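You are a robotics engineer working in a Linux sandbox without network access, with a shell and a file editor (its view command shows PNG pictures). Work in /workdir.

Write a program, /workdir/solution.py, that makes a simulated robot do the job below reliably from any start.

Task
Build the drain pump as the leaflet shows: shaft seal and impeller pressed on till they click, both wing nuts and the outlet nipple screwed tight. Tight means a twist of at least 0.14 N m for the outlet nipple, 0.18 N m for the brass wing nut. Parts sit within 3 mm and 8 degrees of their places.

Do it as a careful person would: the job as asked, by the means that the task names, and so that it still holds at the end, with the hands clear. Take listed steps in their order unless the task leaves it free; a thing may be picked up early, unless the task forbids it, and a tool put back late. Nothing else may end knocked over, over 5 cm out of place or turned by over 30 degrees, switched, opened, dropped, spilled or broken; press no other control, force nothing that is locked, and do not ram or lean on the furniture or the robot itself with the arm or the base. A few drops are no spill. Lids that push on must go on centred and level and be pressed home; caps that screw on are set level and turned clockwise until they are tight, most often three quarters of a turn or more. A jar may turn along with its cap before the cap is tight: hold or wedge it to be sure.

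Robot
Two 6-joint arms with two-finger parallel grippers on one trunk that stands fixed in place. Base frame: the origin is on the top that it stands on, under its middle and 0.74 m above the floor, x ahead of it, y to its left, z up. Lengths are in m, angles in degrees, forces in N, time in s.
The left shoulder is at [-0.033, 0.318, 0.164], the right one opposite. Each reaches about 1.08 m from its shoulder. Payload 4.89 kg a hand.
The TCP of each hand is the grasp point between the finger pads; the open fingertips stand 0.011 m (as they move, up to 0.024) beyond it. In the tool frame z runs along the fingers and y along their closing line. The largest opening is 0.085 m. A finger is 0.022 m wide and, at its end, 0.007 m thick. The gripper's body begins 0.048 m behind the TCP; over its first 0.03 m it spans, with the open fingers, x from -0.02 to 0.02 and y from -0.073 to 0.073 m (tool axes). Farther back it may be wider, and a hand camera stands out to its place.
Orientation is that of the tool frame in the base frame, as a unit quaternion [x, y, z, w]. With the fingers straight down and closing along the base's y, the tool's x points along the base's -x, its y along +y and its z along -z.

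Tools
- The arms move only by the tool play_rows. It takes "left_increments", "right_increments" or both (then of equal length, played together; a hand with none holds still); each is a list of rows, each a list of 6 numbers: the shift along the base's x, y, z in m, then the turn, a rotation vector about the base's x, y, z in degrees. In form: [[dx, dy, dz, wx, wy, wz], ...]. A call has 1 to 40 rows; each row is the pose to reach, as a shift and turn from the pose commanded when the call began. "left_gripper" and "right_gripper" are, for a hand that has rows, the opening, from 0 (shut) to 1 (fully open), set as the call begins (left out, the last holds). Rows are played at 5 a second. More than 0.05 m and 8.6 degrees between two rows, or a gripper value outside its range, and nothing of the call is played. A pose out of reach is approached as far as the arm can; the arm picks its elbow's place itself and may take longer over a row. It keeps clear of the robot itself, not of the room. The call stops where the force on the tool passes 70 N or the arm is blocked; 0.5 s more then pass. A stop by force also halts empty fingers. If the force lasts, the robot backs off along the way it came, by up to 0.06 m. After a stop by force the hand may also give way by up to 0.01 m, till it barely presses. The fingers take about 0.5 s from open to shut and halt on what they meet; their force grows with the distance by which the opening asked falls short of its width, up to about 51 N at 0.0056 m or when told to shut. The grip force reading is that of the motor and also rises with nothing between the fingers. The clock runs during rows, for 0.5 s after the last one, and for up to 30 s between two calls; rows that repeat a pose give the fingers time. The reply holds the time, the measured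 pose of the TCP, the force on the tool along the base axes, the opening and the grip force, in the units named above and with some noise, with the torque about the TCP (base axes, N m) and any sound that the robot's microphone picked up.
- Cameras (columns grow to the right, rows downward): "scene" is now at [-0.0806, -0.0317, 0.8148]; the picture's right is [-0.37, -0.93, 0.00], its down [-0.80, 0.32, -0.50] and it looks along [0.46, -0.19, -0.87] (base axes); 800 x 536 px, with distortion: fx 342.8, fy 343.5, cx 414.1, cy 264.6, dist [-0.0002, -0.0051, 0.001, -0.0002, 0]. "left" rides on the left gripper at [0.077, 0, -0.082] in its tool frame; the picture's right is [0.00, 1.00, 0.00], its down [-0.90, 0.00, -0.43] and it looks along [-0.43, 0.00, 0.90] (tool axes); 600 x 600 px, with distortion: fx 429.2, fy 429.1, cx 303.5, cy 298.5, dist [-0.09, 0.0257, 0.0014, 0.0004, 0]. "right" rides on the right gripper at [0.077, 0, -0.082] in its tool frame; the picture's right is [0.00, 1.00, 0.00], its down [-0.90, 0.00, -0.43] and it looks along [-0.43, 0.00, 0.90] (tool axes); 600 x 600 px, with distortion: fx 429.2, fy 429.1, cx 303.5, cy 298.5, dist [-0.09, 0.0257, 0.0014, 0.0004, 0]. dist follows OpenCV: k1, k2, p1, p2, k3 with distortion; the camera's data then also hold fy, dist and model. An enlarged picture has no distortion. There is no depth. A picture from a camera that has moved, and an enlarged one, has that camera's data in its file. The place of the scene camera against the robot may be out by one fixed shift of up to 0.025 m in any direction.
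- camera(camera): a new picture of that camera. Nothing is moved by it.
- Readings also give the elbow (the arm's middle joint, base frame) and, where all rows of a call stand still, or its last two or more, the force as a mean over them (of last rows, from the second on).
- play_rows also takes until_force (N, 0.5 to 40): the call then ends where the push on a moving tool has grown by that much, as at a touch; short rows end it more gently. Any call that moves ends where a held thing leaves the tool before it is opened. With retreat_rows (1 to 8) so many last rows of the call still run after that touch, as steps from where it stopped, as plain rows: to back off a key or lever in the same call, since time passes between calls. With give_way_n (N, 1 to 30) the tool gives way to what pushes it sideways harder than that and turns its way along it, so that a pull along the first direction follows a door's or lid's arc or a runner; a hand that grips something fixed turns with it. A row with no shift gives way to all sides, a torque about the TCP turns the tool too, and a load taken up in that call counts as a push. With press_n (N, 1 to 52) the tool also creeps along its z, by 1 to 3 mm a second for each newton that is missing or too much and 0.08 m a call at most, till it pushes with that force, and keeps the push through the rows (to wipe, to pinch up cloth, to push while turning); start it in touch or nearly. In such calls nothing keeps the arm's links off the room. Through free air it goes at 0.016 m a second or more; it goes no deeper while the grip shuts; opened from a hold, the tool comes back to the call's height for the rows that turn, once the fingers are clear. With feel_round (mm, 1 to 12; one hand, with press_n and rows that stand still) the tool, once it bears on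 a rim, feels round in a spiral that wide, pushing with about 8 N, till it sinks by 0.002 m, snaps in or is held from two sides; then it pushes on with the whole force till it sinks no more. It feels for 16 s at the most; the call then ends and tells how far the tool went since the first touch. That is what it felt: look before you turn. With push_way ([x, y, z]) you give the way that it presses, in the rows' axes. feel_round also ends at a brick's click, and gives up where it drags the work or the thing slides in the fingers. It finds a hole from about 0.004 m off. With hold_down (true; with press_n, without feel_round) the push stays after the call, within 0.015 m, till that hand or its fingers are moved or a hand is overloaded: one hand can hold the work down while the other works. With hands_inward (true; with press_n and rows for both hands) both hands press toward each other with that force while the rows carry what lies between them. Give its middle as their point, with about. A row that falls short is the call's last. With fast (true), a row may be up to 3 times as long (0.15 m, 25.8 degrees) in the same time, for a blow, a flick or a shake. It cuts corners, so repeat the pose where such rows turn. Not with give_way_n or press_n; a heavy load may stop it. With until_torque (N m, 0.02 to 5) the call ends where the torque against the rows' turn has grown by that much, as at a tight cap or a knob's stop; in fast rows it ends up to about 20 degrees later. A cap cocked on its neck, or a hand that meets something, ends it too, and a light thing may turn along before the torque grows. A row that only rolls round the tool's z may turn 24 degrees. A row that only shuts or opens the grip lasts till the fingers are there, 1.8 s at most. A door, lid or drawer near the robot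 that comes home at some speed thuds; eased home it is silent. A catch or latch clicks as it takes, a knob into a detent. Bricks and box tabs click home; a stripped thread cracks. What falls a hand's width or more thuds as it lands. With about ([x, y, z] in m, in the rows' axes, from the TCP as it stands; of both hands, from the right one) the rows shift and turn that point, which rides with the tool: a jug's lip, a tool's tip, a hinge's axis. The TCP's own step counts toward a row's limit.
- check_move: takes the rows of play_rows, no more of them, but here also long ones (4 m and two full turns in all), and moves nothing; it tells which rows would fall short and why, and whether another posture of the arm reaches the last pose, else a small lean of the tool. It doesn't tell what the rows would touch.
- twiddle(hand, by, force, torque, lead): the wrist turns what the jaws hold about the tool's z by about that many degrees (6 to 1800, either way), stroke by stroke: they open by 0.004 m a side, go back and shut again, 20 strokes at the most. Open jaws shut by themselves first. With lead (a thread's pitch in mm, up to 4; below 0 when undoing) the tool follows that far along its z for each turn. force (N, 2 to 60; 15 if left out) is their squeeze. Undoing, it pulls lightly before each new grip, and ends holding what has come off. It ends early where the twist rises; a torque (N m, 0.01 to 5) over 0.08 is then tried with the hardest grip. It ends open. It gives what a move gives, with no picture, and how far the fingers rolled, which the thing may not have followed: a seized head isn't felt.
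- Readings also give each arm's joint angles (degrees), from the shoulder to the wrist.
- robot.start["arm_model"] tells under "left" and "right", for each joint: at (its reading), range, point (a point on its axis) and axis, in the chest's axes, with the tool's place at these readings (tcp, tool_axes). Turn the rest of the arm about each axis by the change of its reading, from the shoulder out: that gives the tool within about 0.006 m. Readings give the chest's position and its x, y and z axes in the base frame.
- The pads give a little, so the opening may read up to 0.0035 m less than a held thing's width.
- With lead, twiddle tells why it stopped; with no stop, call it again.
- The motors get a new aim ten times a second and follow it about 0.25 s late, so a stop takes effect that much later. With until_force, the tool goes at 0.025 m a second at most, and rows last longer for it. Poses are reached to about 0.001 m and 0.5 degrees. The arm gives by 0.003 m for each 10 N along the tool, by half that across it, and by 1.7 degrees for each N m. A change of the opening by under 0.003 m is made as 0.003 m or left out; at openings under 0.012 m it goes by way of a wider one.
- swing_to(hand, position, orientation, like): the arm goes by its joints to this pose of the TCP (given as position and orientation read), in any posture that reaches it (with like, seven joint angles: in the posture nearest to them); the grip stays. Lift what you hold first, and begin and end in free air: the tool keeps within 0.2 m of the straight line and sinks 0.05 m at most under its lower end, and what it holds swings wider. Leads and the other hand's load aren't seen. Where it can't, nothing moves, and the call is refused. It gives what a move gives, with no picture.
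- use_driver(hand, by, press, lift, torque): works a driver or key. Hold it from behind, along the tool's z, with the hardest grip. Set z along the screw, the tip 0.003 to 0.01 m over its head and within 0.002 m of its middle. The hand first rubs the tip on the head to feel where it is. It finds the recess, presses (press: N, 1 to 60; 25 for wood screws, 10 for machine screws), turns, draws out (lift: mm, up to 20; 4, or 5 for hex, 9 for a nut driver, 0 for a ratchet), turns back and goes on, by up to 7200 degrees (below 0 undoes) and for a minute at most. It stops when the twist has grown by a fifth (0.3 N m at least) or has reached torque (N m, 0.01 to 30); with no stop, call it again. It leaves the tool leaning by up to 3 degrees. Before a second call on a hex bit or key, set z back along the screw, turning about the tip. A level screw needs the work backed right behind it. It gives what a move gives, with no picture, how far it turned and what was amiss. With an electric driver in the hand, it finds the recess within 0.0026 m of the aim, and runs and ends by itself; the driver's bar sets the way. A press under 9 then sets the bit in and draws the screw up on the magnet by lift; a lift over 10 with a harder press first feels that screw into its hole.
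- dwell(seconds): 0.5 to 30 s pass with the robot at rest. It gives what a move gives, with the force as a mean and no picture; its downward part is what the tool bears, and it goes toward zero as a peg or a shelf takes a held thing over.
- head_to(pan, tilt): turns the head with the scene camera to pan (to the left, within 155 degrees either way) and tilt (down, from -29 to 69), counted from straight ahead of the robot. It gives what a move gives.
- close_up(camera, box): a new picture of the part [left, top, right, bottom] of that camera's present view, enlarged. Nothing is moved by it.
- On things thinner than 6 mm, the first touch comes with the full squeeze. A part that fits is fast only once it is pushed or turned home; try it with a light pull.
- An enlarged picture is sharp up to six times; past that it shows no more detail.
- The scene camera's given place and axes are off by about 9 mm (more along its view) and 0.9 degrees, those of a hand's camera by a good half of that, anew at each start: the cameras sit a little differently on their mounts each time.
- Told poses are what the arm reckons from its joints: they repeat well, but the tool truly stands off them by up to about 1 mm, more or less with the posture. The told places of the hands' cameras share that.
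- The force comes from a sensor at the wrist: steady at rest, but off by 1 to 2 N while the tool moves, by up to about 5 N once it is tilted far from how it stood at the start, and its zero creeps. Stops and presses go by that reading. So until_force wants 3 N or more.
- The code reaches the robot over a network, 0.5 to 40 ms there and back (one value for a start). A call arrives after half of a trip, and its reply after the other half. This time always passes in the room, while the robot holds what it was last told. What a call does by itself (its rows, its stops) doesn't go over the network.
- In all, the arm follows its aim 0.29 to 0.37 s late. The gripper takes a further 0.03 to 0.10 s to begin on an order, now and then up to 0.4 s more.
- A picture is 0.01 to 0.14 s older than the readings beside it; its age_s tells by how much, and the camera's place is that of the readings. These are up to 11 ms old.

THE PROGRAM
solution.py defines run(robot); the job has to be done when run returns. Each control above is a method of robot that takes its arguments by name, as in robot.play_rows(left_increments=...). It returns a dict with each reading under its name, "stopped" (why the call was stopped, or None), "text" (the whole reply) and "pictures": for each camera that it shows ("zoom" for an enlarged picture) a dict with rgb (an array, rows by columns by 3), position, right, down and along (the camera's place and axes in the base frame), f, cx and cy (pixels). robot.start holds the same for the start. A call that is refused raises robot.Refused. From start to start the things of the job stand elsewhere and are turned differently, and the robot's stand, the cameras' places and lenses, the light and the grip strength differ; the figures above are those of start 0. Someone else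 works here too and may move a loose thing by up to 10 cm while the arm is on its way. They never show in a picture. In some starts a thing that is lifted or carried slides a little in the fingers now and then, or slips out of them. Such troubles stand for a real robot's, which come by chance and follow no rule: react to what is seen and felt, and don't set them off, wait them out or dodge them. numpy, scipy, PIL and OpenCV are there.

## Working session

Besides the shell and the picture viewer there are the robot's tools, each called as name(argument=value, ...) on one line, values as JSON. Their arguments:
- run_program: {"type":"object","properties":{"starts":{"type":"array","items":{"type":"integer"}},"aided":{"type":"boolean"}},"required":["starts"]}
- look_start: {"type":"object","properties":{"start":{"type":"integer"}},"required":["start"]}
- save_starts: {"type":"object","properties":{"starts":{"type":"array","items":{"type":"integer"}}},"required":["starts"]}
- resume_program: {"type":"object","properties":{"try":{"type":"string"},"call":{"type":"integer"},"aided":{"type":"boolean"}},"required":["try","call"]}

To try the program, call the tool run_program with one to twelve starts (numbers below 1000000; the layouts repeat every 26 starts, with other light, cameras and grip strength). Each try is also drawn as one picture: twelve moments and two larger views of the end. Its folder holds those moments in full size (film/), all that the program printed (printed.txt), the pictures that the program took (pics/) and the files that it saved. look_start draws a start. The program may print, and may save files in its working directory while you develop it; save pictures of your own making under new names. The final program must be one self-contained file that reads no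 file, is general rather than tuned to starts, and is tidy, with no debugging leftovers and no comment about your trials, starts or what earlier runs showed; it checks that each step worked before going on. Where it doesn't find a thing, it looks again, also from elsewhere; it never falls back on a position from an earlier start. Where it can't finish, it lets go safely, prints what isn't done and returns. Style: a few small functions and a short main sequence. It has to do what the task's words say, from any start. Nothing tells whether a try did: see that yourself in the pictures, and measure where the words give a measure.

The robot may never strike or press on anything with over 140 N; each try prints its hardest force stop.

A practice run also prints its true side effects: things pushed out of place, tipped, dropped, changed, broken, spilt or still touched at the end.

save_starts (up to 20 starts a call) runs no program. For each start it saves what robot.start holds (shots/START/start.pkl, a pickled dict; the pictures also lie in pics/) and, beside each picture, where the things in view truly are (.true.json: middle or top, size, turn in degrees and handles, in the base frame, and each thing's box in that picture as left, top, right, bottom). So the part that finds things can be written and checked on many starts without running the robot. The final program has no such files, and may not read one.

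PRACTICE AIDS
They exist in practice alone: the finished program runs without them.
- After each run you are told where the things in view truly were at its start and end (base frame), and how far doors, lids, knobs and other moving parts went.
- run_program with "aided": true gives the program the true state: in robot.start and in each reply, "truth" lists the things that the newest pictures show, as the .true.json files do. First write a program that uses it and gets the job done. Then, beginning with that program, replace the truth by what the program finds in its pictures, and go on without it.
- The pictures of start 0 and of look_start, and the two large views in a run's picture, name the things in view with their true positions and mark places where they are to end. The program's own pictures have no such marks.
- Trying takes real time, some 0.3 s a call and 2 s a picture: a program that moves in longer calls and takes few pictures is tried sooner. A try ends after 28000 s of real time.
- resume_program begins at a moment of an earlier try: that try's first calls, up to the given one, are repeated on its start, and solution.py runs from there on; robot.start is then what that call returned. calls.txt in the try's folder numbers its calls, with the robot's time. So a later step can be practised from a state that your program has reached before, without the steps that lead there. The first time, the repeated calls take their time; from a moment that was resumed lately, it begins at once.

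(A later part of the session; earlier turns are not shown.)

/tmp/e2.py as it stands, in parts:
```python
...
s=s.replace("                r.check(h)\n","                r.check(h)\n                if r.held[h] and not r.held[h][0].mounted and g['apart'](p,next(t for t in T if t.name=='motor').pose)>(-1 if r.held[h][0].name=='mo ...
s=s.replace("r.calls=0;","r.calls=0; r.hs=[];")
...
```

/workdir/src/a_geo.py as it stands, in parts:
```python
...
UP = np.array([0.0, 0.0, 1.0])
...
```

run_program(starts=[86,87,89,90,91,92,93,94,95,96,97,98])

```text
start 86: the program ran to its end; ended at 1165 s after 686 calls; force stops 0; side effects: none; picture: runs/055_start86/film.png
truly, at the start (base frame, m): drain pump motor middle [0.173, -0.295, 0.056], turned -38.0 degrees; sealing ring middle [0.16, -0.012, 0.022], turned -48.0 degrees; pump housing middle [0.564, -0.693, 0.029], turned -89.0 degrees; check ball middle [0.283, -0.208, 0.008], turned 155.0 degrees; impeller middle [0.377, -0.263, 0.007], turned -51.0 degrees; brass wing nut middle [0.359, -0.527, 0.009], turned 141.0 degrees; outlet nipple middle [0.471, -0.394, 0.02], turned 142.0 degrees; leaflet middle [0.466, -0.087, 0.133], turned -43.0 degrees; small parts board middle [0.18, -0.035, 0.01], turned -48.0 degrees
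truly, at the end (base frame, m): drain pump motor middle [0.201, 0.177, 0.056], turned 7.0 degrees; sealing ring middle [0.202, 0.177, 0.068], turned -84.0 degrees; pump housing middle [0.204, 0.156, 0.1], turned 7.0 degrees; check ball middle [0.208, 0.122, 0.103], turned 83.0 degrees; impeller middle [0.201, 0.177, 0.091], turned -23.0 degrees; brass wing nut middle [0.252, 0.183, 0.112], turned 15.0 degrees; brass wing nut middle [0.149, 0.171, 0.112], turned 39.0 degrees; outlet nipple middle [0.208, 0.122, 0.123], turned -32.0 degrees; small parts board middle [0.18, -0.035, 0.01], turned -48.0 degrees; leaflet middle [0.466, -0.087, 0.133], turned -43.0 degrees; folded green shorts middle [-0.277, 0.287, 0.008], turned -46.0 degrees
END t=1165 pics=172 cpu=118

start 87: the program ran to its end; ended at 938 s after 601 calls; force stops 0; side effects: none; picture: runs/055_start87/film.png
truly, at the start (base frame, m): drain pump motor middle [0.327, -0.36, 0.056], turned 132.0 degrees; sealing ring middle [0.132, -0.04, 0.022], turned -19.0 degrees; pump housing middle [0.71, -0.49, 0.029], turned 93.0 degrees; check ball middle [0.049, -0.068, 0.008], turned -82.0 degrees; shaft seal middle [0.287, -0.169, 0.006], turned 108.0 degrees; impeller middle [0.258, -0.231, 0.007], turned 89.0 degrees; brass wing nut middle [0.483, -0.417, 0.009], turned -117.0 degrees; brass wing nut middle [0.544, -0.496, 0.009], turned 58.0 degrees; outlet nipple middle [0.456, -0.352, 0.02], turned -52.0 degrees; leaflet middle [0.516, -0.179, 0.133], turned -47.0 degrees
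truly, at the end (base frame, m): drain pump motor middle [0.331, -0.356, 0.056], turned 129.0 degrees; sealing ring middle [0.331, -0.357, 0.068], turned 19.0 degrees; pump housing middle [0.348, -0.342, 0.1], turned 129.0 degrees; check ball middle [0.375, -0.321, 0.103], turned 132.0 degrees; impeller middle [0.331, -0.356, 0.091], turned 9.0 degrees; brass wing nut middle [0.364, -0.396, 0.112], turned -41.0 degrees; brass wing nut middle [0.298, -0.315, 0.112], turned -58.0 degrees; outlet nipple middle [0.374, -0.32, 0.123], turned 167.0 degrees; leaflet middle [0.516, -0.179, 0.133], turned -47.0 degrees
END t=938 pics=143 cpu=80

start 89: the program ran to its end; ended at 1177 s after 722 calls; force stops 0; side effects: none; picture: runs/055_start89/film.png
truly, at the start (base frame, m): drain pump motor middle [0.141, -0.276, 0.056], turned -106.0 degrees; sealing ring middle [-0.035, 0.182, 0.022], turned -18.0 degrees; pump housing middle [0.373, -0.29, 0.029], turned 137.0 degrees; shaft seal middle [0.075, 0.028, 0.006], turned -95.0 degrees; impeller middle [-0.085, -0.223, 0.007], turned 60.0 degrees; brass wing nut middle [0.258, -0.138, 0.009], turned -39.0 degrees; brass wing nut middle [0.258, -0.377, 0.009], turned -112.0 degrees; outlet nipple middle [0.068, -0.151, 0.02], turned -65.0 degrees; leaflet middle [0.323, 0.046, 0.133], turned -51.0 degrees
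truly, at the end (base frame, m): drain pump motor middle [0.168, -0.147, 0.056], turned -107.0 degrees; sealing ring middle [0.169, -0.147, 0.068], turned -128.0 degrees; pump housing middle [0.148, -0.141, 0.1], turned -107.0 degrees; check ball middle [0.116, -0.129, 0.103], turned 103.0 degrees; impeller middle [0.168, -0.147, 0.091], turned 22.0 degrees; brass wing nut middle [0.184, -0.097, 0.112], turned 18.0 degrees; brass wing nut middle [0.153, -0.197, 0.112], turned 179.0 degrees; outlet nipple middle [0.115, -0.13, 0.123], turned 164.0 degrees; leaflet middle [0.323, 0.046, 0.133], turned -51.0 degrees; small parts board middle [-0.006, 0.173, 0.01], turned -18.0 degrees
END t=1177 pics=171 cpu=115 ['11:the nut was not under the hand', '11:the nut was not where it had been seen']

start 90: the program ran to its end; ended at 1070 s after 686 calls; force stops 0; side effects: none; picture: runs/055_start90/film.png
truly, at the start (base frame, m): drain pump motor middle [0.245, -0.417, 0.056], turned 75.0 degrees; sealing ring middle [0.159, -0.19, 0.022], turned -63.0 degrees; pump housing middle [0.437, -0.546, 0.029], turned -112.0 degrees; check ball middle [0.105, 0.004, 0.008], turned 14.0 degrees; shaft seal middle [0.269, -0.147, 0.006], turned -173.0 degrees; impeller middle [0.461, -0.347, 0.007], turned 175.0 degrees; brass wing nut middle [0.719, -0.579, 0.009], turned 34.0 degrees; brass wing nut middle [0.568, -0.487, 0.009], turned -138.0 degrees; outlet nipple middle [0.547, -0.413, 0.02], turned 12.0 degrees; leaflet middle [0.5, -0.123, 0.133], turned -48.0 degrees; small parts board middle [0.173, -0.216, 0.01], turned -63.0 degrees
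truly, at the end (base frame, m): drain pump motor middle [0.35, -0.27, 0.056], turned 78.0 degrees; sealing ring middle [0.349, -0.27, 0.068], turned 148.0 degrees; pump housing middle [0.371, -0.275, 0.1], turned 78.0 degrees; shaft seal middle [0.35, -0.27, 0.077], turned 124.0 degrees; impeller middle [0.35, -0.27, 0.091], turned -122.0 degrees; brass wing nut middle [0.361, -0.219, 0.112], turned -24.0 degrees; brass wing nut middle [0.339, -0.321, 0.112], turned 148.0 degrees; outlet nipple middle [0.405, -0.282, 0.123], turned 73.0 degrees; leaflet middle [0.5, -0.123, 0.133], turned -48.0 degrees; small parts board middle [0.173, -0.216, 0.01], turned -63.0 degrees
END t=1070 pics=170 cpu=95 ['3:the seal does not go down to its seat', '3:the seal was not under the hand', '3:the seal was not where it had been seen']

start 91: the program ran to its end; ended at 1054 s after 662 calls; force stops 0; side effects: none; picture: runs/055_start91/film.png
truly, at the start (base frame, m): drain pump motor middle [0.225, -0.172, 0.056], turned -34.0 degrees; sealing ring middle [0.06, 0.137, 0.022], turned -69.0 degrees; pump housing middle [0.587, -0.354, 0.029], turned -31.0 degrees; check ball middle [0.136, -0.292, 0.008], turned 30.0 degrees; shaft seal middle [0.089, -0.142, 0.006], turned -89.0 degrees; impeller middle [0.162, -0.043, 0.007], turned 38.0 degrees; brass wing nut middle [0.106, -0.249, 0.009], turned -111.0 degrees; brass wing nut middle [0.433, -0.399, 0.009], turned -98.0 degrees; leaflet middle [0.408, -0.031, 0.133], turned -48.0 degrees
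truly, at the end (base frame, m): drain pump motor middle [0.222, -0.173, 0.056], turned -35.0 degrees; sealing ring middle [0.222, -0.173, 0.068], turned -25.0 degrees; pump housing middle [0.21, -0.19, 0.1], turned -35.0 degrees; impeller middle [0.222, -0.173, 0.091], turned 45.0 degrees; brass wing nut middle [0.265, -0.203, 0.112], turned -26.0 degrees; brass wing nut middle [0.18, -0.144, 0.112], turned -175.0 degrees; outlet nipple middle [0.191, -0.219, 0.123], turned 37.0 degrees; leaflet middle [0.408, -0.031, 0.133], turned -48.0 degrees; small parts board middle [0.071, 0.109, 0.01], turned -69.0 degrees
END t=1054 pics=156 cpu=92

start 92: the program ran to its end; ended at 985 s after 623 calls; force stops 0; side effects: none; picture: runs/055_start92/film.png
truly, at the start (base frame, m): drain pump motor middle [0.379, -0.487, 0.056], turned -21.0 degrees; sealing ring middle [0.087, -0.075, 0.022], turned -63.0 degrees; pump housing middle [0.706, -0.511, 0.029], turned 172.0 degrees; shaft seal middle [0.23, -0.141, 0.006], turned 83.0 degrees; impeller middle [0.278, -0.351, 0.007], turned 1.0 degrees; brass wing nut middle [0.336, -0.316, 0.009], turned 177.0 degrees; brass wing nut middle [0.433, -0.71, 0.009], turned 122.0 degrees; outlet nipple middle [0.544, -0.532, 0.02], turned 144.0 degrees; leaflet middle [0.491, -0.151, 0.133], turned -44.0 degrees; small parts board middle [0.101, -0.102, 0.01], turned -63.0 degrees
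truly, at the end (base frame, m): drain pump motor middle [0.378, -0.489, 0.056], turned -21.0 degrees; sealing ring middle [0.379, -0.489, 0.068], turned 68.0 degrees; pump housing middle [0.37, -0.509, 0.1], turned -21.0 degrees; shaft seal middle [0.378, -0.489, 0.077], turned 123.0 degrees; impeller middle [0.378, -0.489, 0.091], turned 168.0 degrees; brass wing nut middle [0.33, -0.47, 0.112], turned -74.0 degrees; brass wing nut middle [0.427, -0.508, 0.112], turned -80.0 degrees; outlet nipple middle [0.358, -0.541, 0.123], turned 175.0 degrees
END t=985 pics=144 cpu=81

start 93: the program ran to its end; ended at 1225 s after 750 calls; force stops 0; side effects: none; picture: runs/055_start93/film.png
truly, at the start (base frame, m): drain pump motor middle [0.296, -0.278, 0.056], turned -157.0 degrees; sealing ring middle [0.124, -0.061, 0.022], turned -46.0 degrees; pump housing middle [0.562, -0.549, 0.029], turned -21.0 degrees; check ball middle [0.082, -0.127, 0.008], turned 126.0 degrees; shaft seal middle [0.133, -0.313, 0.006], turned -120.0 degrees; impeller middle [0.276, 0.086, 0.007], turned -99.0 degrees; brass wing nut middle [0.44, -0.483, 0.009], turned 111.0 degrees; brass wing nut middle [0.522, -0.716, 0.009], turned -147.0 degrees; outlet nipple middle [0.201, -0.399, 0.02], turned 138.0 degrees; leaflet middle [0.465, -0.145, 0.133], turned -43.0 degrees
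truly, at the end (base frame, m): drain pump motor middle [0.388, -0.383, 0.056], turned 173.0 degrees; sealing ring middle [0.388, -0.383, 0.068], turned -97.0 degrees; pump housing middle [0.39, -0.362, 0.1], turned 173.0 degrees; check ball middle [0.395, -0.328, 0.103], turned 19.0 degrees; impeller middle [0.388, -0.383, 0.091], turned -117.0 degrees; brass wing nut middle [0.439, -0.389, 0.112], turned 70.0 degrees; brass wing nut middle [0.336, -0.376, 0.112], turned 37.0 degrees; outlet nipple middle [0.395, -0.328, 0.123], turned 120.0 degrees; leaflet middle [0.465, -0.145, 0.133], turned -43.0 degrees
END t=1225 pics=171 cpu=100 ['2:the motor slipped from the fingers', '3:the fingers missed the seal', '3:the seal was not where it had been seen']

start 94: the program ran to its end; ended at 1043 s after 663 calls; force stops 0; side effects: none; picture: runs/055_start94/film.png
truly, at the start (base frame, m): drain pump motor middle [0.379, -0.539, 0.056], turned 49.0 degrees; sealing ring middle [0.133, -0.097, 0.022], turned -20.0 degrees; pump housing middle [0.579, -0.574, 0.029], turned 159.0 degrees; check ball middle [0.268, -0.226, 0.008], turned 101.0 degrees; shaft seal middle [0.282, -0.383, 0.006], turned 59.0 degrees; brass wing nut middle [0.275, -0.283, 0.009], turned -99.0 degrees; brass wing nut middle [0.379, -0.328, 0.009], turned -25.0 degrees; outlet nipple middle [0.668, -0.425, 0.02], turned 2.0 degrees; leaflet middle [0.517, -0.148, 0.133], turned -40.0 degrees
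truly, at the end (base frame, m): drain pump motor middle [0.382, -0.541, 0.056], turned 49.0 degrees; sealing ring middle [0.383, -0.541, 0.068], turned -43.0 degrees; pump housing middle [0.398, -0.555, 0.1], turned 49.0 degrees; check ball middle [0.425, -0.578, 0.103], turned -51.0 degrees; impeller middle [0.382, -0.541, 0.091], turned 99.0 degrees; brass wing nut middle [0.416, -0.502, 0.112], turned 105.0 degrees; brass wing nut middle [0.348, -0.58, 0.112], turned 100.0 degrees; outlet nipple middle [0.424, -0.578, 0.123], turned 157.0 degrees
END t=1043 pics=156 cpu=79 ['5:there is no room for the fingers round the impeller']

start 95: the program ran to its end; ended at 1104 s after 673 calls; force stops 0; side effects: none; picture: runs/055_start95/film.png
truly, at the start (base frame, m): drain pump motor middle [0.256, -0.409, 0.056], turned 144.0 degrees; sealing ring middle [0.067, -0.097, 0.022], turned -16.0 degrees; pump housing middle [0.577, -0.475, 0.029], turned -116.0 degrees; check ball middle [0.306, -0.163, 0.008], turned 73.0 degrees; shaft seal middle [0.197, -0.169, 0.006], turned 173.0 degrees; impeller middle [0.193, -0.26, 0.007], turned -115.0 degrees; brass wing nut middle [0.442, -0.341, 0.009], turned 119.0 degrees; brass wing nut middle [0.377, -0.616, 0.009], turned 125.0 degrees; outlet nipple middle [0.656, -0.592, 0.02], turned -80.0 degrees; leaflet middle [0.467, -0.111, 0.133], turned -42.0 degrees
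truly, at the end (base frame, m): drain pump motor middle [0.181, 0.166, 0.056], turned 147.0 degrees; sealing ring middle [0.181, 0.165, 0.068], turned 51.0 degrees; pump housing middle [0.193, 0.183, 0.1], turned 147.0 degrees; check ball middle [0.212, 0.213, 0.103], turned 45.0 degrees; impeller middle [0.181, 0.166, 0.091], turned -43.0 degrees; brass wing nut middle [0.225, 0.137, 0.112], turned 46.0 degrees; brass wing nut middle [0.137, 0.194, 0.112], turned 26.0 degrees; outlet nipple middle [0.212, 0.212, 0.123], turned 96.0 degrees; folded green shorts middle [-0.277, 0.287, 0.008], turned -46.0 degrees; small parts board middle [0.095, -0.106, 0.01], turned -16.0 degrees
END t=1104 pics=160 cpu=104 ['2:the motor slipped from the fingers', '5:the impeller was not under the hand', '5:the impeller was not where it had been seen']

start 96: the program ran to its end; ended at 1076 s after 670 calls; force stops 0; side effects: none; picture: runs/055_start96/film.png
truly, at the start (base frame, m): drain pump motor middle [0.227, -0.313, 0.056], turned -145.0 degrees; sealing ring middle [0.157, -0.088, 0.022], turned -58.0 degrees; pump housing middle [0.678, -0.451, 0.029], turned -97.0 degrees; check ball middle [0.412, -0.313, 0.008], turned -145.0 degrees; shaft seal middle [0.43, -0.363, 0.006], turned 5.0 degrees; impeller middle [0.086, -0.183, 0.007], turned 155.0 degrees; brass wing nut middle [0.491, -0.486, 0.009], turned 138.0 degrees; brass wing nut middle [0.336, -0.448, 0.009], turned 28.0 degrees; outlet nipple middle [0.575, -0.55, 0.02], turned -118.0 degrees; leaflet middle [0.508, -0.146, 0.133], turned -35.0 degrees; small parts board middle [0.173, -0.113, 0.01], turned -58.0 degrees
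truly, at the end (base frame, m): drain pump motor middle [0.236, 0.153, 0.056], turned 35.0 degrees; sealing ring middle [0.236, 0.154, 0.068], turned -57.0 degrees; pump housing middle [0.248, 0.136, 0.1], turned 35.0 degrees; check ball middle [0.268, 0.107, 0.103], turned -120.0 degrees; shaft seal middle [0.236, 0.153, 0.077], turned 39.0 degrees; impeller middle [0.236, 0.153, 0.091], turned -45.0 degrees; brass wing nut middle [0.278, 0.183, 0.112], turned 23.0 degrees; brass wing nut middle [0.193, 0.123, 0.112], turned 42.0 degrees; outlet nipple middle [0.268, 0.108, 0.123], turned 49.0 degrees; small parts board middle [0.173, -0.113, 0.01], turned -58.0 degrees; leaflet middle [0.508, -0.146, 0.133], turned -35.0 degrees
END t=1076 pics=155 cpu=83 ['9:the nut slipped from the fingers', '11:the nut slipped from the fingers']

start 97: the program ran to its end; ended at 1067 s after 670 calls; force stops 0; side effects: none; picture: runs/055_start97/film.png
truly, at the start (base frame, m): drain pump motor middle [0.213, -0.339, 0.056], turned -106.0 degrees; sealing ring middle [0.134, -0.058, 0.022], turned -9.0 degrees; pump housing middle [0.664, -0.524, 0.029], turned 134.0 degrees; check ball middle [0.26, -0.444, 0.008], turned -28.0 degrees; shaft seal middle [0.21, -0.183, 0.006], turned 35.0 degrees; impeller middle [0.085, -0.233, 0.007], turned -134.0 degrees; brass wing nut middle [0.481, -0.411, 0.009], turned -123.0 degrees; brass wing nut middle [0.319, -0.397, 0.009], turned 27.0 degrees; outlet nipple middle [0.604, -0.609, 0.02], turned 172.0 degrees; leaflet middle [0.52, -0.159, 0.133], turned -41.0 degrees; small parts board middle [0.164, -0.063, 0.01], turned -9.0 degrees
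truly, at the end (base frame, m): drain pump motor middle [0.319, -0.267, 0.056], turned -152.0 degrees; pump housing middle [0.309, -0.248, 0.1], turned -152.0 degrees; impeller middle [0.319, -0.267, 0.091], turned 17.0 degrees; brass wing nut middle [0.365, -0.243, 0.112], turned -20.0 degrees; brass wing nut middle [0.273, -0.291, 0.112], turned -38.0 degrees; outlet nipple middle [0.293, -0.218, 0.123], turned -57.0 degrees; leaflet middle [0.52, -0.159, 0.133], turned -41.0 degrees; small parts board middle [0.164, -0.063, 0.01], turned -9.0 degrees
END t=1067 pics=159 cpu=80

start 98: the program ran to its end; ended at 1024 s after 664 calls; force stops 0; side effects: none; picture: runs/055_start98/film.png
truly, at the start (base frame, m): drain pump motor middle [0.322, -0.326, 0.056], turned 59.0 degrees; sealing ring middle [0.16, -0.08, 0.022], turned -42.0 degrees; pump housing middle [0.509, -0.395, 0.029], turned 68.0 degrees; check ball middle [0.148, 0.012, 0.008], turned 35.0 degrees; shaft seal middle [0.241, -0.189, 0.006], turned -92.0 degrees; impeller middle [0.178, -0.211, 0.007], turned 135.0 degrees; brass wing nut middle [0.693, -0.561, 0.009], turned 30.0 degrees; brass wing nut middle [0.288, -0.518, 0.009], turned 54.0 degrees; outlet nipple middle [0.356, -0.642, 0.02], turned 35.0 degrees; leaflet middle [0.499, -0.108, 0.133], turned -45.0 degrees; small parts board middle [0.183, -0.1, 0.01], turned -42.0 degrees
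truly, at the end (base frame, m): drain pump motor middle [0.322, -0.328, 0.056], turned 57.0 degrees; sealing ring middle [0.323, -0.328, 0.068], turned -35.0 degrees; pump housing middle [0.34, -0.339, 0.1], turned 57.0 degrees; shaft seal middle [0.322, -0.328, 0.077], turned -135.0 degrees; impeller middle [0.322, -0.328, 0.091], turned 87.0 degrees; brass wing nut middle [0.294, -0.371, 0.112], turned 130.0 degrees; brass wing nut middle [0.351, -0.284, 0.112], turned -47.0 degrees; outlet nipple middle [0.369, -0.358, 0.123], turned -13.0 degrees; leaflet middle [0.499, -0.108, 0.133], turned -45.0 degrees; small parts board middle [0.183, -0.1, 0.01], turned -42.0 degrees
END t=1024 pics=158 cpu=87 ['5:the impeller was not under the hand', '5:the impeller was not where it had been seen', '9:the nut slipped from the fingers']
```

```bash
cd /workdir; cat > dev/sum.py <<'EOF'
import sys,glob,re
for d in sorted(glob.glob('/workdir/runs/%s_*'%sys.argv[1])):
    t=open(d+'/log.txt').read(); S=re.split(r'(?m)^STEP ',t)
    def step(k): return next((s for s in S if s.startswith('%d '%k)),'')
    def peaks(k):
        out=[]
        for seg in step(k).split('r:let_go_of')[:-1]:
            T=[float(x.split()[-1]) for x in re.findall(r'r:tighten .*T=\[([^\]]*)\]',seg)]
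            out.append(round(max(T)-T[0],2) if T else None)
        return out
    heard=re.findall(r'heard: ([^\n]*)',t)
    print(d[-3:],'nuts',peaks(13),'nipple',peaks(17),'clicks',[len(re.findall('heard:.*(?:snap|click)',step(k-1)+step(k))) for k in (4,6)],sorted(set(heard)), 'held' if 'HELD UP' in t else '')
EOF
python3 dev/sum.py 055; python3 dev/sum.py 050; for s in 90 93 95; do echo == $s; grep -B9 -m2 "TROUBLE the seal does\|TROUBLE the fingers missed\|TROUBLE the motor sl" runs/055_start$s/log.txt | cut -c1-210; done
```

```text
t86 nuts [0.04, 0.02, 0.01, 0.06, 0.18, 0.3, 0.26] nipple [0.05, 0.26] clicks [1, 1] ['snap'] 
t87 nuts [0.07, 0.03, 0.06, 0.07, 0.16, 0.32, 0.39] nipple [0.05, 0.24] clicks [1, 1] ['snap'] 
t89 nuts [0.02, 0.04, 0.04, 0.04, 0.15, 0.26, 0.27] nipple [0.09, 0.26] clicks [1, 1] ['snap'] 
t90 nuts [0.05, 0.01, 0.05, 0.04, 0.15, 0.25, 0.38] nipple [0.05, 0.25] clicks [1, 1] ['snap'] 
t91 nuts [0.06, 0.05, 0.03, 0.05, 0.11, 0.28, 0.33] nipple [0.04, 0.25] clicks [1, 1] ['snap'] 
t92 nuts [0.02, 0.02, 0.05, 0.0, 0.11, 0.23, 0.33] nipple [0.07, 0.27] clicks [1, 1] ['snap'] 
t93 nuts [0.06, 0.04, 0.03, 0.06, 0.1, 0.16, 0.31, 0.23] nipple [0.03, 0.24] clicks [1, 1] ['snap'] 
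t94 nuts [0.04, 0.05, 0.06, 0.04, 0.12, 0.25, 0.4] nipple [0.05, 0.25] clicks [1, 1] ['snap'] 
t95 nuts [0.01, 0.02, 0.03, 0.02, 0.15, 0.24, 0.32] nipple [0.04, 0.25] clicks [1, 1] ['snap'] 
t96 nuts [0.01, 0.02, 0.02, 0.02, 0.15, 0.27, 0.3] nipple [0.07, 0.23] clicks [1, 1] ['snap'] 
t97 nuts [0.05, 0.04, 0.05, 0.06, 0.15, 0.31, 0.41] nipple [0.04, 0.25] clicks [1, 1] ['snap'] 
t98 nuts [0.06, 0.04, 0.07, 0.04, 0.15, 0.26, 0.45] nipple [0.05, 0.25] clicks [1, 1] ['snap'] 
t75 nuts [0.04, 0.04, 0.04, 0.06, 0.14, 0.24, 0.36] nipple [] clicks [1, 1] ['snap'] 
t76 nuts [0.07, 0.02, 0.05, 0.07, 0.13, 0.28, 0.26] nipple [0.05, 0.24] clicks [1, 1] ['snap'] 
t77 nuts [0.05, 0.1, 0.05, 0.06, 0.15, 0.27, 0.38] nipple [0.03, 0.25] clicks [1, 1] ['snap'] 
t78 nuts [0.05, 0.07, 0.06, 0.05, 0.09, 0.11, 0.26, 0.29] nipple [0.08, 0.25] clicks [1, 1] ['snap'] 
t79 nuts [0.09, 0.02, 0.08, 0.07, 0.16, 0.37, 0.27] nipple [0.07, 0.26] clicks [1, 1] ['snap'] 
t80 nuts [0.06, 0.03, 0.06, 0.03, 0.14, 0.29, 0.32] nipple [0.06, 0.68] clicks [1, 1] ['snap'] 
t81 nuts [0.0, 0.05, 0.03, 0.03, 0.12, 0.21, 0.2] nipple [0.03, 0.24] clicks [1, 1] ['snap', 'thud'] 
t82 nuts [] nipple [] clicks [1, 1] ['snap'] 
t83 nuts [0.03, 0.03, 0.01, 0.02, 0.16, 0.23, 0.35] nipple [0.05, 0.25] clicks [1, 1] ['snap'] 
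t84 nuts [0.04, 0.02, 0.01, 0.04, 0.19, 0.24, 0.43] nipple [0.04, 0.24] clicks [1, 1] ['snap'] 
t85 nuts [0.08, 0.05, 0.05, 0.07, 0.11, 0.29, 0.33] nipple [0.07, 0.29] clicks [1, 1] ['snap'] 
t88 nuts [0.03, 0.07, 0.03, 0.02, 0.16, 0.28, 0.32] nipple [0.04, 0.26] clicks [1, 1] ['snap'] 
== 90
   track motor True (349.6 -270.6 0.0 | 75.3 lean 0.0) share 0.85 o013_pump
  r:line_up #80 t=156 (350.2 -271.3 129.2 | -49.7 lean 0.3) w=18.5 g=13 F=[0.2 0.1 0.7] T=[-0.02  0.03  0.04]  
   holds seal True (348.9 -270.1 100.7 | 25.3 lean 0.0) share 0.67 o014_held hold (0.7 -1.6 28.5 | -75.0 lean 0.3)
   track motor True (349.5 -270.5 0.0 | 75.3 lean 0.0) share 0.92 o015_pump
  r:line_up #84 t=157 (351.1 -271.9 124.4 | -49.7 lean 0.3) w=18.5 g=13 F=[-0.1  0.   0.4] T=[-0.01 -0.01  0.02]  
  r:lower   #85 t=159 (351.5 -271.7 120.2 | -49.7 lean 0.3) w=18.5 g=13 F=[ 0.   0.2 -0.2] T=[-0.04  0.    0.01] stopped in row 5 (right hand): the force on the tool changed by as much as was asked; the command
  r:sink    #86 t=162 (350.6 -271.6 112.5 | -49.2 lean 0.2) w=18.5 g=14 F=[0.6 0.5 0.7] T=[-0.06  0.01  0.02] stopped in row 4 (right hand): it sank and bears again, or is held from two sides; the commanded pos
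  r:sink    #87 t=163 (350.6 -271.6 115.6 | -49.2 lean 0.3) w=18.5 g=14 F=[-0.1 -0.4 -0.1] T=[ 0.   -0.03  0.  ]  
  r:lower   #88 t=164 (350.9 -271.7 112.4 | -49.2 lean 0.2) w=18.5 g=14 F=[0.  0.2 0.3] T=[-0.04  0.01  0.02] stopped in row 4 (right hand): the force on the tool changed by as much as was asked; the commanded 
TROUBLE the seal does not go down to its seat ['lay_on_shaft', 'sink']
== 93
   align motor 4 views (296.1 -277.4 0.0 | -156.8 lean 0.0) share 0.90 o001_cal mount [ 0.95  7.24 -5.9  -0.53  0.03 -0.19]
   track nipple True (201.6 -398.5 0.0 | -5.0 lean 0.0) share 0.68 o002_nipple
   track motor True (295.9 -277.4 0.0 | -156.8 lean 0.0) share 0.84 o003_motor
   track motor True (296.0 -277.3 0.0 | -156.8 lean 0.0) share 0.87 o004_pump
  l:reach_rou #51 t=127 (295.9 -277.2 93.1 | 22.8 lean 12.1) w=68.4 g=0 F=[ 0.2 -0.6  0.6] T=[ 0.09  0.02 -0.03]  
  l:reach_rou #52 t=128 (296.0 -277.3 90.2 | 22.8 lean 12.1) w=68.4 g=0 F=[ 0.3 -0.8  0.6] T=[ 0.11  0.02 -0.03]  
  l:take    #54 t=131 (301.0 -275.0 114.6 | 22.9 lean 12.1) w=46.0 g=42 F=[ 0.  -0.7 -9.1] T=[ 0.09 -0.01 -0.03]  
   holds motor True (300.9 -275.0 23.5 | -156.9 lean 0.0) share 0.84 o005_held hold (-0.2 0.0 91.1 | 179.8 lean 12.1)
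  SLIP      #57 t=136 (367.2 -343.3 173.5 | 23.4 lean 12.1) w=0.0 g=32 F=[ 0.  -0.7 -0.6] T=[ 0.08  0.03 -0.03] stopped in row 8 (left hand): the held thing left the tool; the commanded pose is now the measured
TROUBLE the motor slipped from the fingers ['stand_motor', 'make_handy', 'relocate', 'set_down', 'go', 'travel', 'follow', 'play', 'play']
--
   seen nipple (200.5 -398.2 0.0 | 0.0 lean 0.0) doubt 0.012 score 0.61
   seen nut (440.3 -482.8 0.0 | 110.7 lean 0.0) doubt 0.012 score 0.73
   align motor 4 views (387.3 -381.9 0.0 | 174.1 lean 0.0) share 0.90 o006_cal mount [ 2.16 -2.63  7.33 -0.18 -0.2   0.66]
  r:attempt #74 t=171 (388.4 -372.9 158.7 | 90.0 lean 0.2) w=85.2 g=0 F=[ 0.4 -0.1 -0.3] T=[0.01 0.06 0.  ]  
STEP 3 put the seal on call 74 t=171 cpu=38
   track seal True (132.5 -313.4 0.0 | 0.0 lean 0.0) share 0.96 o007_seal
   track seal True (132.5 -313.4 0.0 | 0.0 lean 0.0) share 0.98 o008_seal
  r:reach_rou #82 t=184 (140.8 -304.6 32.1 | 44.9 lean 35.2) w=34.4 g=0 F=[ 1.6 -0.1  0.2] T=[-0.02  0.15 -0.12]  
  r:reach_rou #83 t=185 (139.1 -305.9 28.9 | 44.7 lean 35.2) w=34.4 g=0 F=[ 2.  -0.4 -0.1] T=[ 0.01  0.22 -0.16]  
TROUBLE the fingers missed the seal ['lay_on_shaft', 'fetch', 'make_handy', 'relocate', 'take', 'close_on']
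== 95
STEP 2 stand the motor ready call 30 t=75 cpu=26
   align motor 4 views (255.2 -408.7 0.0 | 143.7 lean 0.0) share 0.88 o001_cal mount [ 2.38  5.25 -3.11  0.17  0.16  0.5 ]
   track motor True (255.4 -408.5 0.0 | 143.8 lean 0.0) share 0.91 o002_motor
   track motor True (255.5 -408.6 0.0 | 143.7 lean 0.0) share 0.91 o003_pump
  l:reach_rou #48 t=114 (255.4 -408.8 91.7 | 143.6 lean 0.2) w=68.4 g=0 F=[-0.3 -0.5  1. ] T=[ 0.07 -0.07  0.  ]  
  l:reach_rou #49 t=115 (255.6 -408.8 88.5 | 143.6 lean 0.2) w=68.4 g=0 F=[-0.2 -0.5  0.6] T=[ 0.08 -0.06  0.  ]  
  l:take    #51 t=118 (255.2 -408.5 113.0 | 143.6 lean 0.3) w=46.8 g=49 F=[ 0.  -0.2 -9.9] T=[ 0.02 -0.03 -0.02]  
   holds motor True (255.3 -408.1 25.1 | 143.7 lean 0.0) share 0.82 o004_held hold (-0.1 0.4 87.9 | -0.1 lean 0.3)
  SLIP      #55 t=133 (173.4 177.0 117.7 | 143.6 lean 0.2) w=0.0 g=37 F=[ 0.  -0.6  0.7] T=[ 0.09 -0.04 -0.01] stopped in row 21 (left hand): the held thing left the tool; the commanded pose is now the measured
TROUBLE the motor slipped from the fingers ['stand_motor', 'make_handy', 'relocate', 'set_down', 'go', 'travel', 'follow', 'play', 'play']
```

View /workdir/runs/055_start93/film.png

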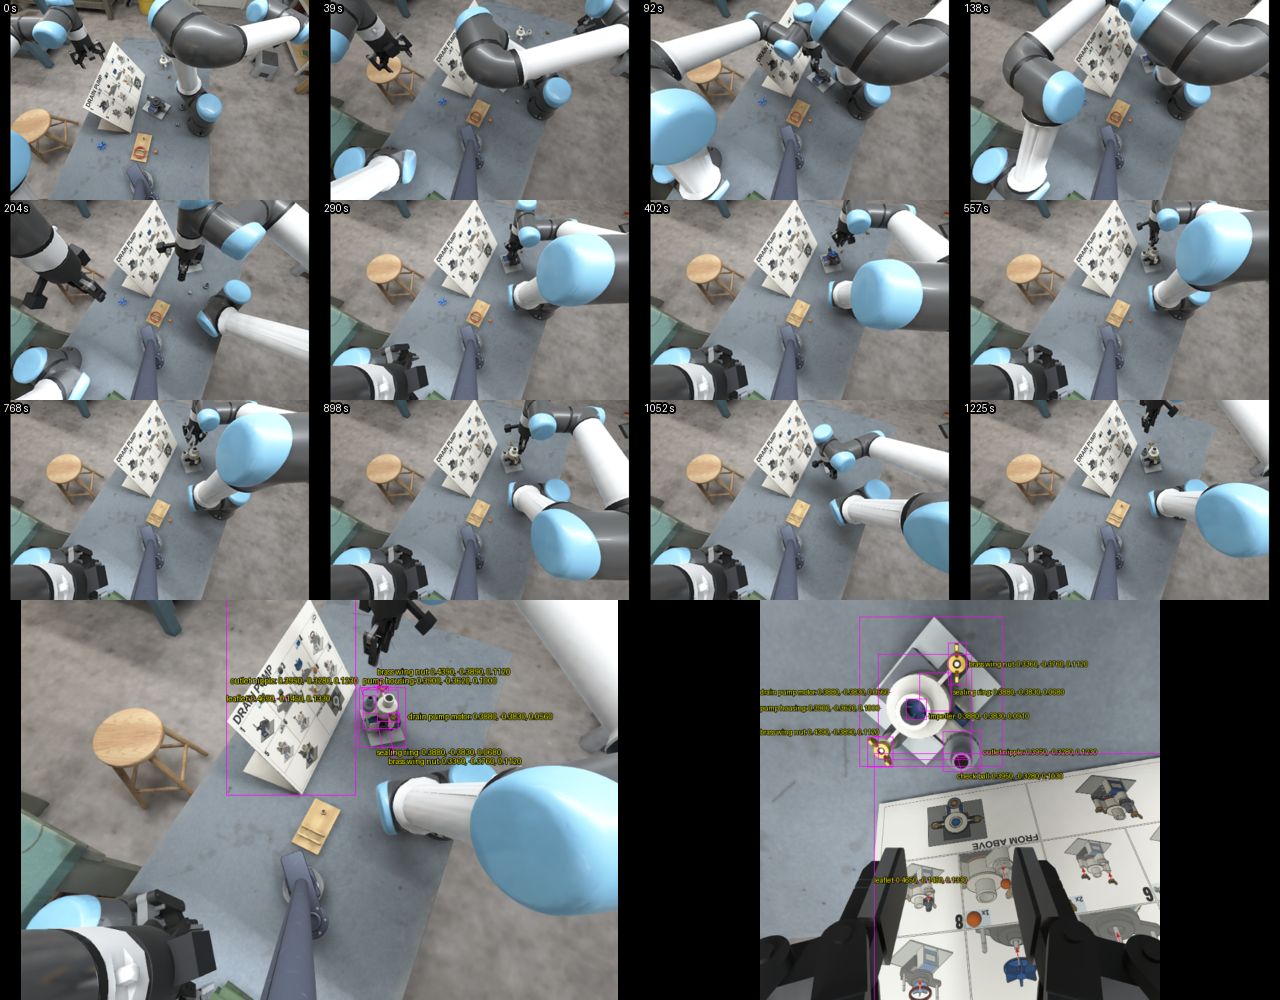

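```bash
cd /workdir && awk '/^STEP 17/,0' runs/050_start80/log.txt | grep "r:tighten\|let_go" | cut -c1-140 | tail -22; echo; awk '/^STEP 13/,/^STEP 14/' runs/050_start81/log.txt | grep "r:tighten\|let_go\|reach_rou" | cut -c1-140 | tail -40
```

```text
  r:tighten #639 t=1028 (274.0 -383.7 136.5 | -168.3 lean 0.4) w=33.3 g=38 F=[-4.9  2.6 16.9] T=[0.02 0.07 0.06]  
  r:tighten #640 t=1029 (274.1 -383.5 136.4 | 175.8 lean 0.5) w=33.3 g=38 F=[-4.7  2.6 17. ] T=[0.05 0.08 0.07]  
  r:tighten #641 t=1031 (274.2 -383.4 136.2 | 160.3 lean 0.5) w=33.3 g=38 F=[-8.2  3.6 17.7] T=[0.04 0.14 0.05]  
  r:tighten #642 t=1032 (274.3 -383.4 136.1 | 143.5 lean 0.5) w=33.3 g=39 F=[-6.4  7.1 17.3] T=[0.04 0.18 0.06]  
  r:tighten #643 t=1034 (274.2 -383.5 135.9 | 127.1 lean 0.4) w=33.3 g=38 F=[-5.9  7.3 17.5] T=[0.07 0.18 0.04]  
  r:tighten #644 t=1035 (274.4 -383.4 135.8 | 109.1 lean 0.3) w=33.3 g=39 F=[-3.2  5.4 16.9] T=[0.04 0.11 0.06]  
  r:tighten #645 t=1036 (274.5 -383.4 135.7 | 92.9 lean 0.4) w=33.3 g=38 F=[-3.3  4.9 17. ] T=[0.08 0.09 0.02]  
  r:tighten #646 t=1038 (274.6 -383.5 135.5 | 73.1 lean 0.5) w=33.3 g=39 F=[-2.9  5.7 16.7] T=[0.03 0.08 0.04]  
  r:tighten #647 t=1040 (274.8 -383.6 135.5 | 55.0 lean 0.5) w=33.3 g=38 F=[-1.9  4.7 14. ] T=[0.07 0.09 0.06]  
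  r:tighten #648 t=1041 (274.8 -383.6 135.5 | 55.0 lean 0.5) w=33.3 g=38 F=[-2.   4.7 14.1] T=[0.08 0.08 0.06]  
  r:tighten #649 t=1042 (274.7 -383.6 135.5 | 54.9 lean 0.5) w=33.3 g=38 F=[2.9 2.6 0.2] T=[ 0.03 -0.05  0.04]  
  r:let_go_of #651 t=1045 (274.1 -384.3 181.9 | 54.9 lean 0.0) w=44.5 g=0 F=[ 0.1  0.1 -0.4] T=[-0.02  0.02  0.  ]  
  r:tighten #662 t=1062 (274.4 -384.6 136.0 | -95.1 lean 0.0) w=33.3 g=39 F=[-4.9  2.1 19.8] T=[0.05 0.15 0.01]  
  r:tighten #663 t=1064 (274.4 -384.6 136.0 | -99.1 lean 0.1) w=33.3 g=38 F=[-5.3  2.1 19.7] T=[0.06 0.12 0.06]  
  r:tighten #664 t=1065 (274.2 -384.5 135.9 | -117.1 lean 0.1) w=33.3 g=39 F=[-5.6  1.5 19.8] T=[0.13 0.07 0.04]  
  r:tighten #665 t=1066 (274.1 -384.4 135.8 | -136.9 lean 0.2) w=33.3 g=38 F=[-5.4  2.1 19.6] T=[0.07 0.14 0.05]  
  r:tighten #666 t=1068 (274.0 -384.3 135.5 | -155.4 lean 0.1) w=33.3 g=39 F=[-5.2  2.2 19.4] T=[0.06 0.11 0.16]  
  r:tighten #667 t=1069 (273.9 -384.4 134.4 | -164.6 lean 0.2) w=32.6 g=37 F=[-3.1  5.2 17.6] T=[0.13 0.12 0.09]  
  r:tighten #668 t=1071 (274.1 -384.2 133.2 | -179.0 lean 0.3) w=32.6 g=36 F=[-2.2  4.3 12.9] T=[0.05 0.04 0.69]  
  r:tighten #669 t=1072 (274.0 -384.3 133.2 | -178.7 lean 0.4) w=32.6 g=36 F=[-2.3  5.  14.2] T=[0.04 0.05 0.15]  
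  r:tighten #670 t=1073 (273.8 -384.4 133.3 | -178.9 lean 0.4) w=32.6 g=36 F=[ 2.5  2.7 -0.2] T=[-0.04 -0.07  0.08]  
  r:let_go_of #672 t=1076 (274.1 -384.6 180.8 | -178.9 lean 0.3) w=44.2 g=0 F=[ 0.7  0.2 -0.5] T=[-0.04  0.1   0.01]  

  r:tighten #482 t=827 (181.7 151.0 138.6 | -58.0 lean 0.3) w=3.2 g=32 F=[-3.5 -7.2 17.5] T=[-0.23 -0.05  0.04]  
  r:tighten #483 t=828 (181.7 151.0 138.6 | -67.0 lean 0.3) w=3.2 g=32 F=[-3.1 -7.6 17.3] T=[-0.21  0.    0.04]  
  r:tighten #484 t=830 (181.6 150.7 138.3 | -76.1 lean 0.3) w=3.2 g=32 F=[-3.2 -7.5 17.1] T=[-0.22 -0.01  0.05]  
  r:tighten #485 t=831 (181.6 150.7 138.3 | -84.0 lean 0.2) w=3.2 g=33 F=[-3.4 -7.4 17.6] T=[-0.2  -0.05  0.05]  
  r:tighten #486 t=832 (181.5 150.8 138.3 | -91.9 lean 0.2) w=3.2 g=32 F=[-3.5 -7.1 17.2] T=[-0.22 -0.06  0.05]  
  r:tighten #487 t=833 (181.5 150.8 138.3 | -100.3 lean 0.2) w=3.2 g=32 F=[-2.9 -7.3 17.6] T=[-0.21 -0.01  0.04]  
  r:tighten #488 t=834 (181.5 150.8 138.3 | -100.3 lean 0.2) w=3.2 g=32 F=[-2.8 -6.9 17.2] T=[-0.24 -0.01  0.04]  
  r:tighten #489 t=836 (181.5 150.9 138.3 | -100.3 lean 0.2) w=3.2 g=33 F=[-1.  -2.9  0.8] T=[-0.08 -0.06  0.03]  
  r:let_go_of #491 t=839 (181.3 151.4 183.5 | -100.3 lean 0.2) w=38.0 g=0 F=[-0.8  0.2 -0.3] T=[-0.03 -0.13 -0.01]  
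  r:reach_rou #497 t=845 (95.5 210.2 141.6 | -81.9 lean 0.1) w=38.0 g=0 F=[-0.7  0.4  0.1] T=[-0.06 -0.13  0.02]  
  r:reach_rou #498 t=846 (96.1 210.0 138.8 | -81.9 lean 0.1) w=38.0 g=0 F=[-0.7  0.1 -0.2] T=[-0.02 -0.11  0.02]  
  r:tighten #501 t=850 (95.6 209.9 139.0 | -81.9 lean 0.2) w=3.2 g=33 F=[-3.  -4.5 15.6] T=[-0.15 -0.05  0.04]  
  r:tighten #502 t=851 (95.6 209.9 138.9 | -85.9 lean 0.2) w=3.2 g=32 F=[-2.7 -4.2 15.7] T=[-0.19 -0.03  0.05]  
  r:tighten #503 t=852 (95.6 209.9 138.9 | -93.9 lean 0.0) w=3.2 g=32 F=[-3.1 -3.7 16.1] T=[-0.26 -0.08  0.04]  
  r:tighten #504 t=854 (95.6 209.9 138.9 | -102.9 lean 0.0) w=3.2 g=32 F=[-3.1 -3.8 15.9] T=[-0.25 -0.08  0.04]  
  r:tighten #505 t=855 (95.7 209.9 138.8 | -111.8 lean 0.1) w=3.2 g=32 F=[-2.9 -3.8 15.7] T=[-0.21 -0.06  0.05]  
  r:tighten #506 t=856 (95.7 209.9 138.7 | -120.1 lean 0.1) w=3.2 g=32 F=[-2.9 -4.  15.7] T=[-0.19 -0.04  0.05]  
  r:tighten #507 t=858 (95.7 209.9 138.7 | -127.9 lean 0.1) w=3.2 g=32 F=[-2.7 -3.9 15.6] T=[-0.19 -0.02  0.08]  
  r:tighten #508 t=859 (95.7 210.0 138.7 | -133.3 lean 0.2) w=3.2 g=33 F=[-2.4 -3.4 15.5] T=[-0.23  0.    0.11]  
  r:tighten #509 t=860 (95.8 210.0 138.6 | -137.4 lean 0.2) w=3.2 g=32 F=[-3.2 -5.  16.9] T=[-0.19 -0.09  0.16]  
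  r:tighten #510 t=861 (95.8 210.0 138.6 | -137.4 lean 0.3) w=3.2 g=33 F=[-2.9 -4.2 15.7] T=[-0.16 -0.08  0.06]  
  r:tighten #511 t=862 (95.8 210.0 138.6 | -137.4 lean 0.2) w=3.2 g=32 F=[-1.   0.4  0.5] T=[-0.03 -0.1   0.08]  
  r:let_go_of #513 t=865 (95.5 209.8 184.1 | -137.4 lean 0.3) w=38.0 g=0 F=[-0.7  0.6  0.1] T=[-0.09 -0.11  0.  ]  
  r:reach_rou #519 t=872 (181.1 152.1 141.2 | -100.7 lean 0.1) w=38.0 g=0 F=[-0.4  0.7  0. ] T=[-0.09 -0.06  0.01]  
  r:reach_rou #520 t=873 (181.1 152.1 138.2 | -100.7 lean 0.1) w=38.0 g=0 F=[-0.8  0.6  0.5] T=[-0.08 -0.13  0.01]  
  r:tighten #523 t=877 (181.4 151.9 138.3 | -100.7 lean 0.1) w=3.2 g=32 F=[-1.3 -4.2 16.7] T=[-0.24 -0.09  0.05]  
  r:tighten #524 t=878 (181.5 151.9 138.3 | -104.5 lean 0.2) w=3.2 g=32 F=[-1.5 -4.5 16.6] T=[-0.22 -0.09  0.06]  
  r:tighten #525 t=880 (181.6 151.8 138.3 | -122.4 lean 0.2) w=3.2 g=33 F=[ 1.6 -5.8 17.5] T=[-0.36 -0.06  0.15]  
  r:tighten #526 t=881 (181.8 152.0 138.4 | -132.1 lean 0.3) w=3.2 g=32 F=[ 0.9 -5.9 17. ] T=[-0.06 -0.25  0.18]  
  r:tighten #527 t=882 (181.9 151.9 138.4 | -139.1 lean 0.1) w=3.2 g=32 F=[ 1.8 -6.1 17. ] T=[-0.3  -0.05  0.26]  
  r:tighten #528 t=883 (181.9 151.9 138.3 | -139.0 lean 0.2) w=3.2 g=32 F=[ 1.1 -5.4 17.1] T=[-0.3  -0.07  0.12]  
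  r:tighten #529 t=884 (181.7 151.8 138.3 | -139.0 lean 0.2) w=3.2 g=32 F=[ 3.3 -0.2  0. ] T=[-0.2  -0.07  0.09]  
  r:let_go_of #531 t=888 (180.4 152.0 183.0 | -139.0 lean 0.2) w=38.0 g=0 F=[-0.6  0.7 -0.2] T=[-0.09 -0.09  0.  ]  
  r:reach_rou #538 t=899 (95.6 210.7 141.4 | 41.9 lean 0.2) w=38.0 g=0 F=[-0.3  0.6  0.4] T=[-0.08 -0.06  0.01]  
  r:reach_rou #539 t=900 (95.5 210.9 138.4 | 41.9 lean 0.2) w=38.0 g=0 F=[-0.4  0.7  0.6] T=[-0.09 -0.07  0.  ]  
  r:tighten #542 t=904 (95.7 210.6 138.5 | 42.1 lean 0.3) w=3.2 g=33 F=[-1.  -3.9 16.2] T=[-0.21  0.    0.12]  
  r:tighten #543 t=905 (95.7 210.6 138.5 | 38.4 lean 0.3) w=3.5 g=32 F=[-1.3 -4.5 16.8] T=[-0.22 -0.06  0.32]  
  r:tighten #544 t=906 (95.7 210.5 138.4 | 38.6 lean 0.2) w=3.2 g=33 F=[-1.2 -3.9 15.6] T=[-0.17 -0.07  0.15]  
  r:tighten #545 t=907 (95.7 210.5 138.4 | 38.6 lean 0.2) w=3.2 g=32 F=[-0.7 -0.4  2. ] T=[-0.1  -0.14  0.17]  
  r:let_go_of #547 t=910 (95.5 210.1 184.1 | 38.6 lean 0.2) w=38.0 g=0 F=[-0.7  0.1 -0.3] T=[-0.01 -0.12  0.  ]  
```

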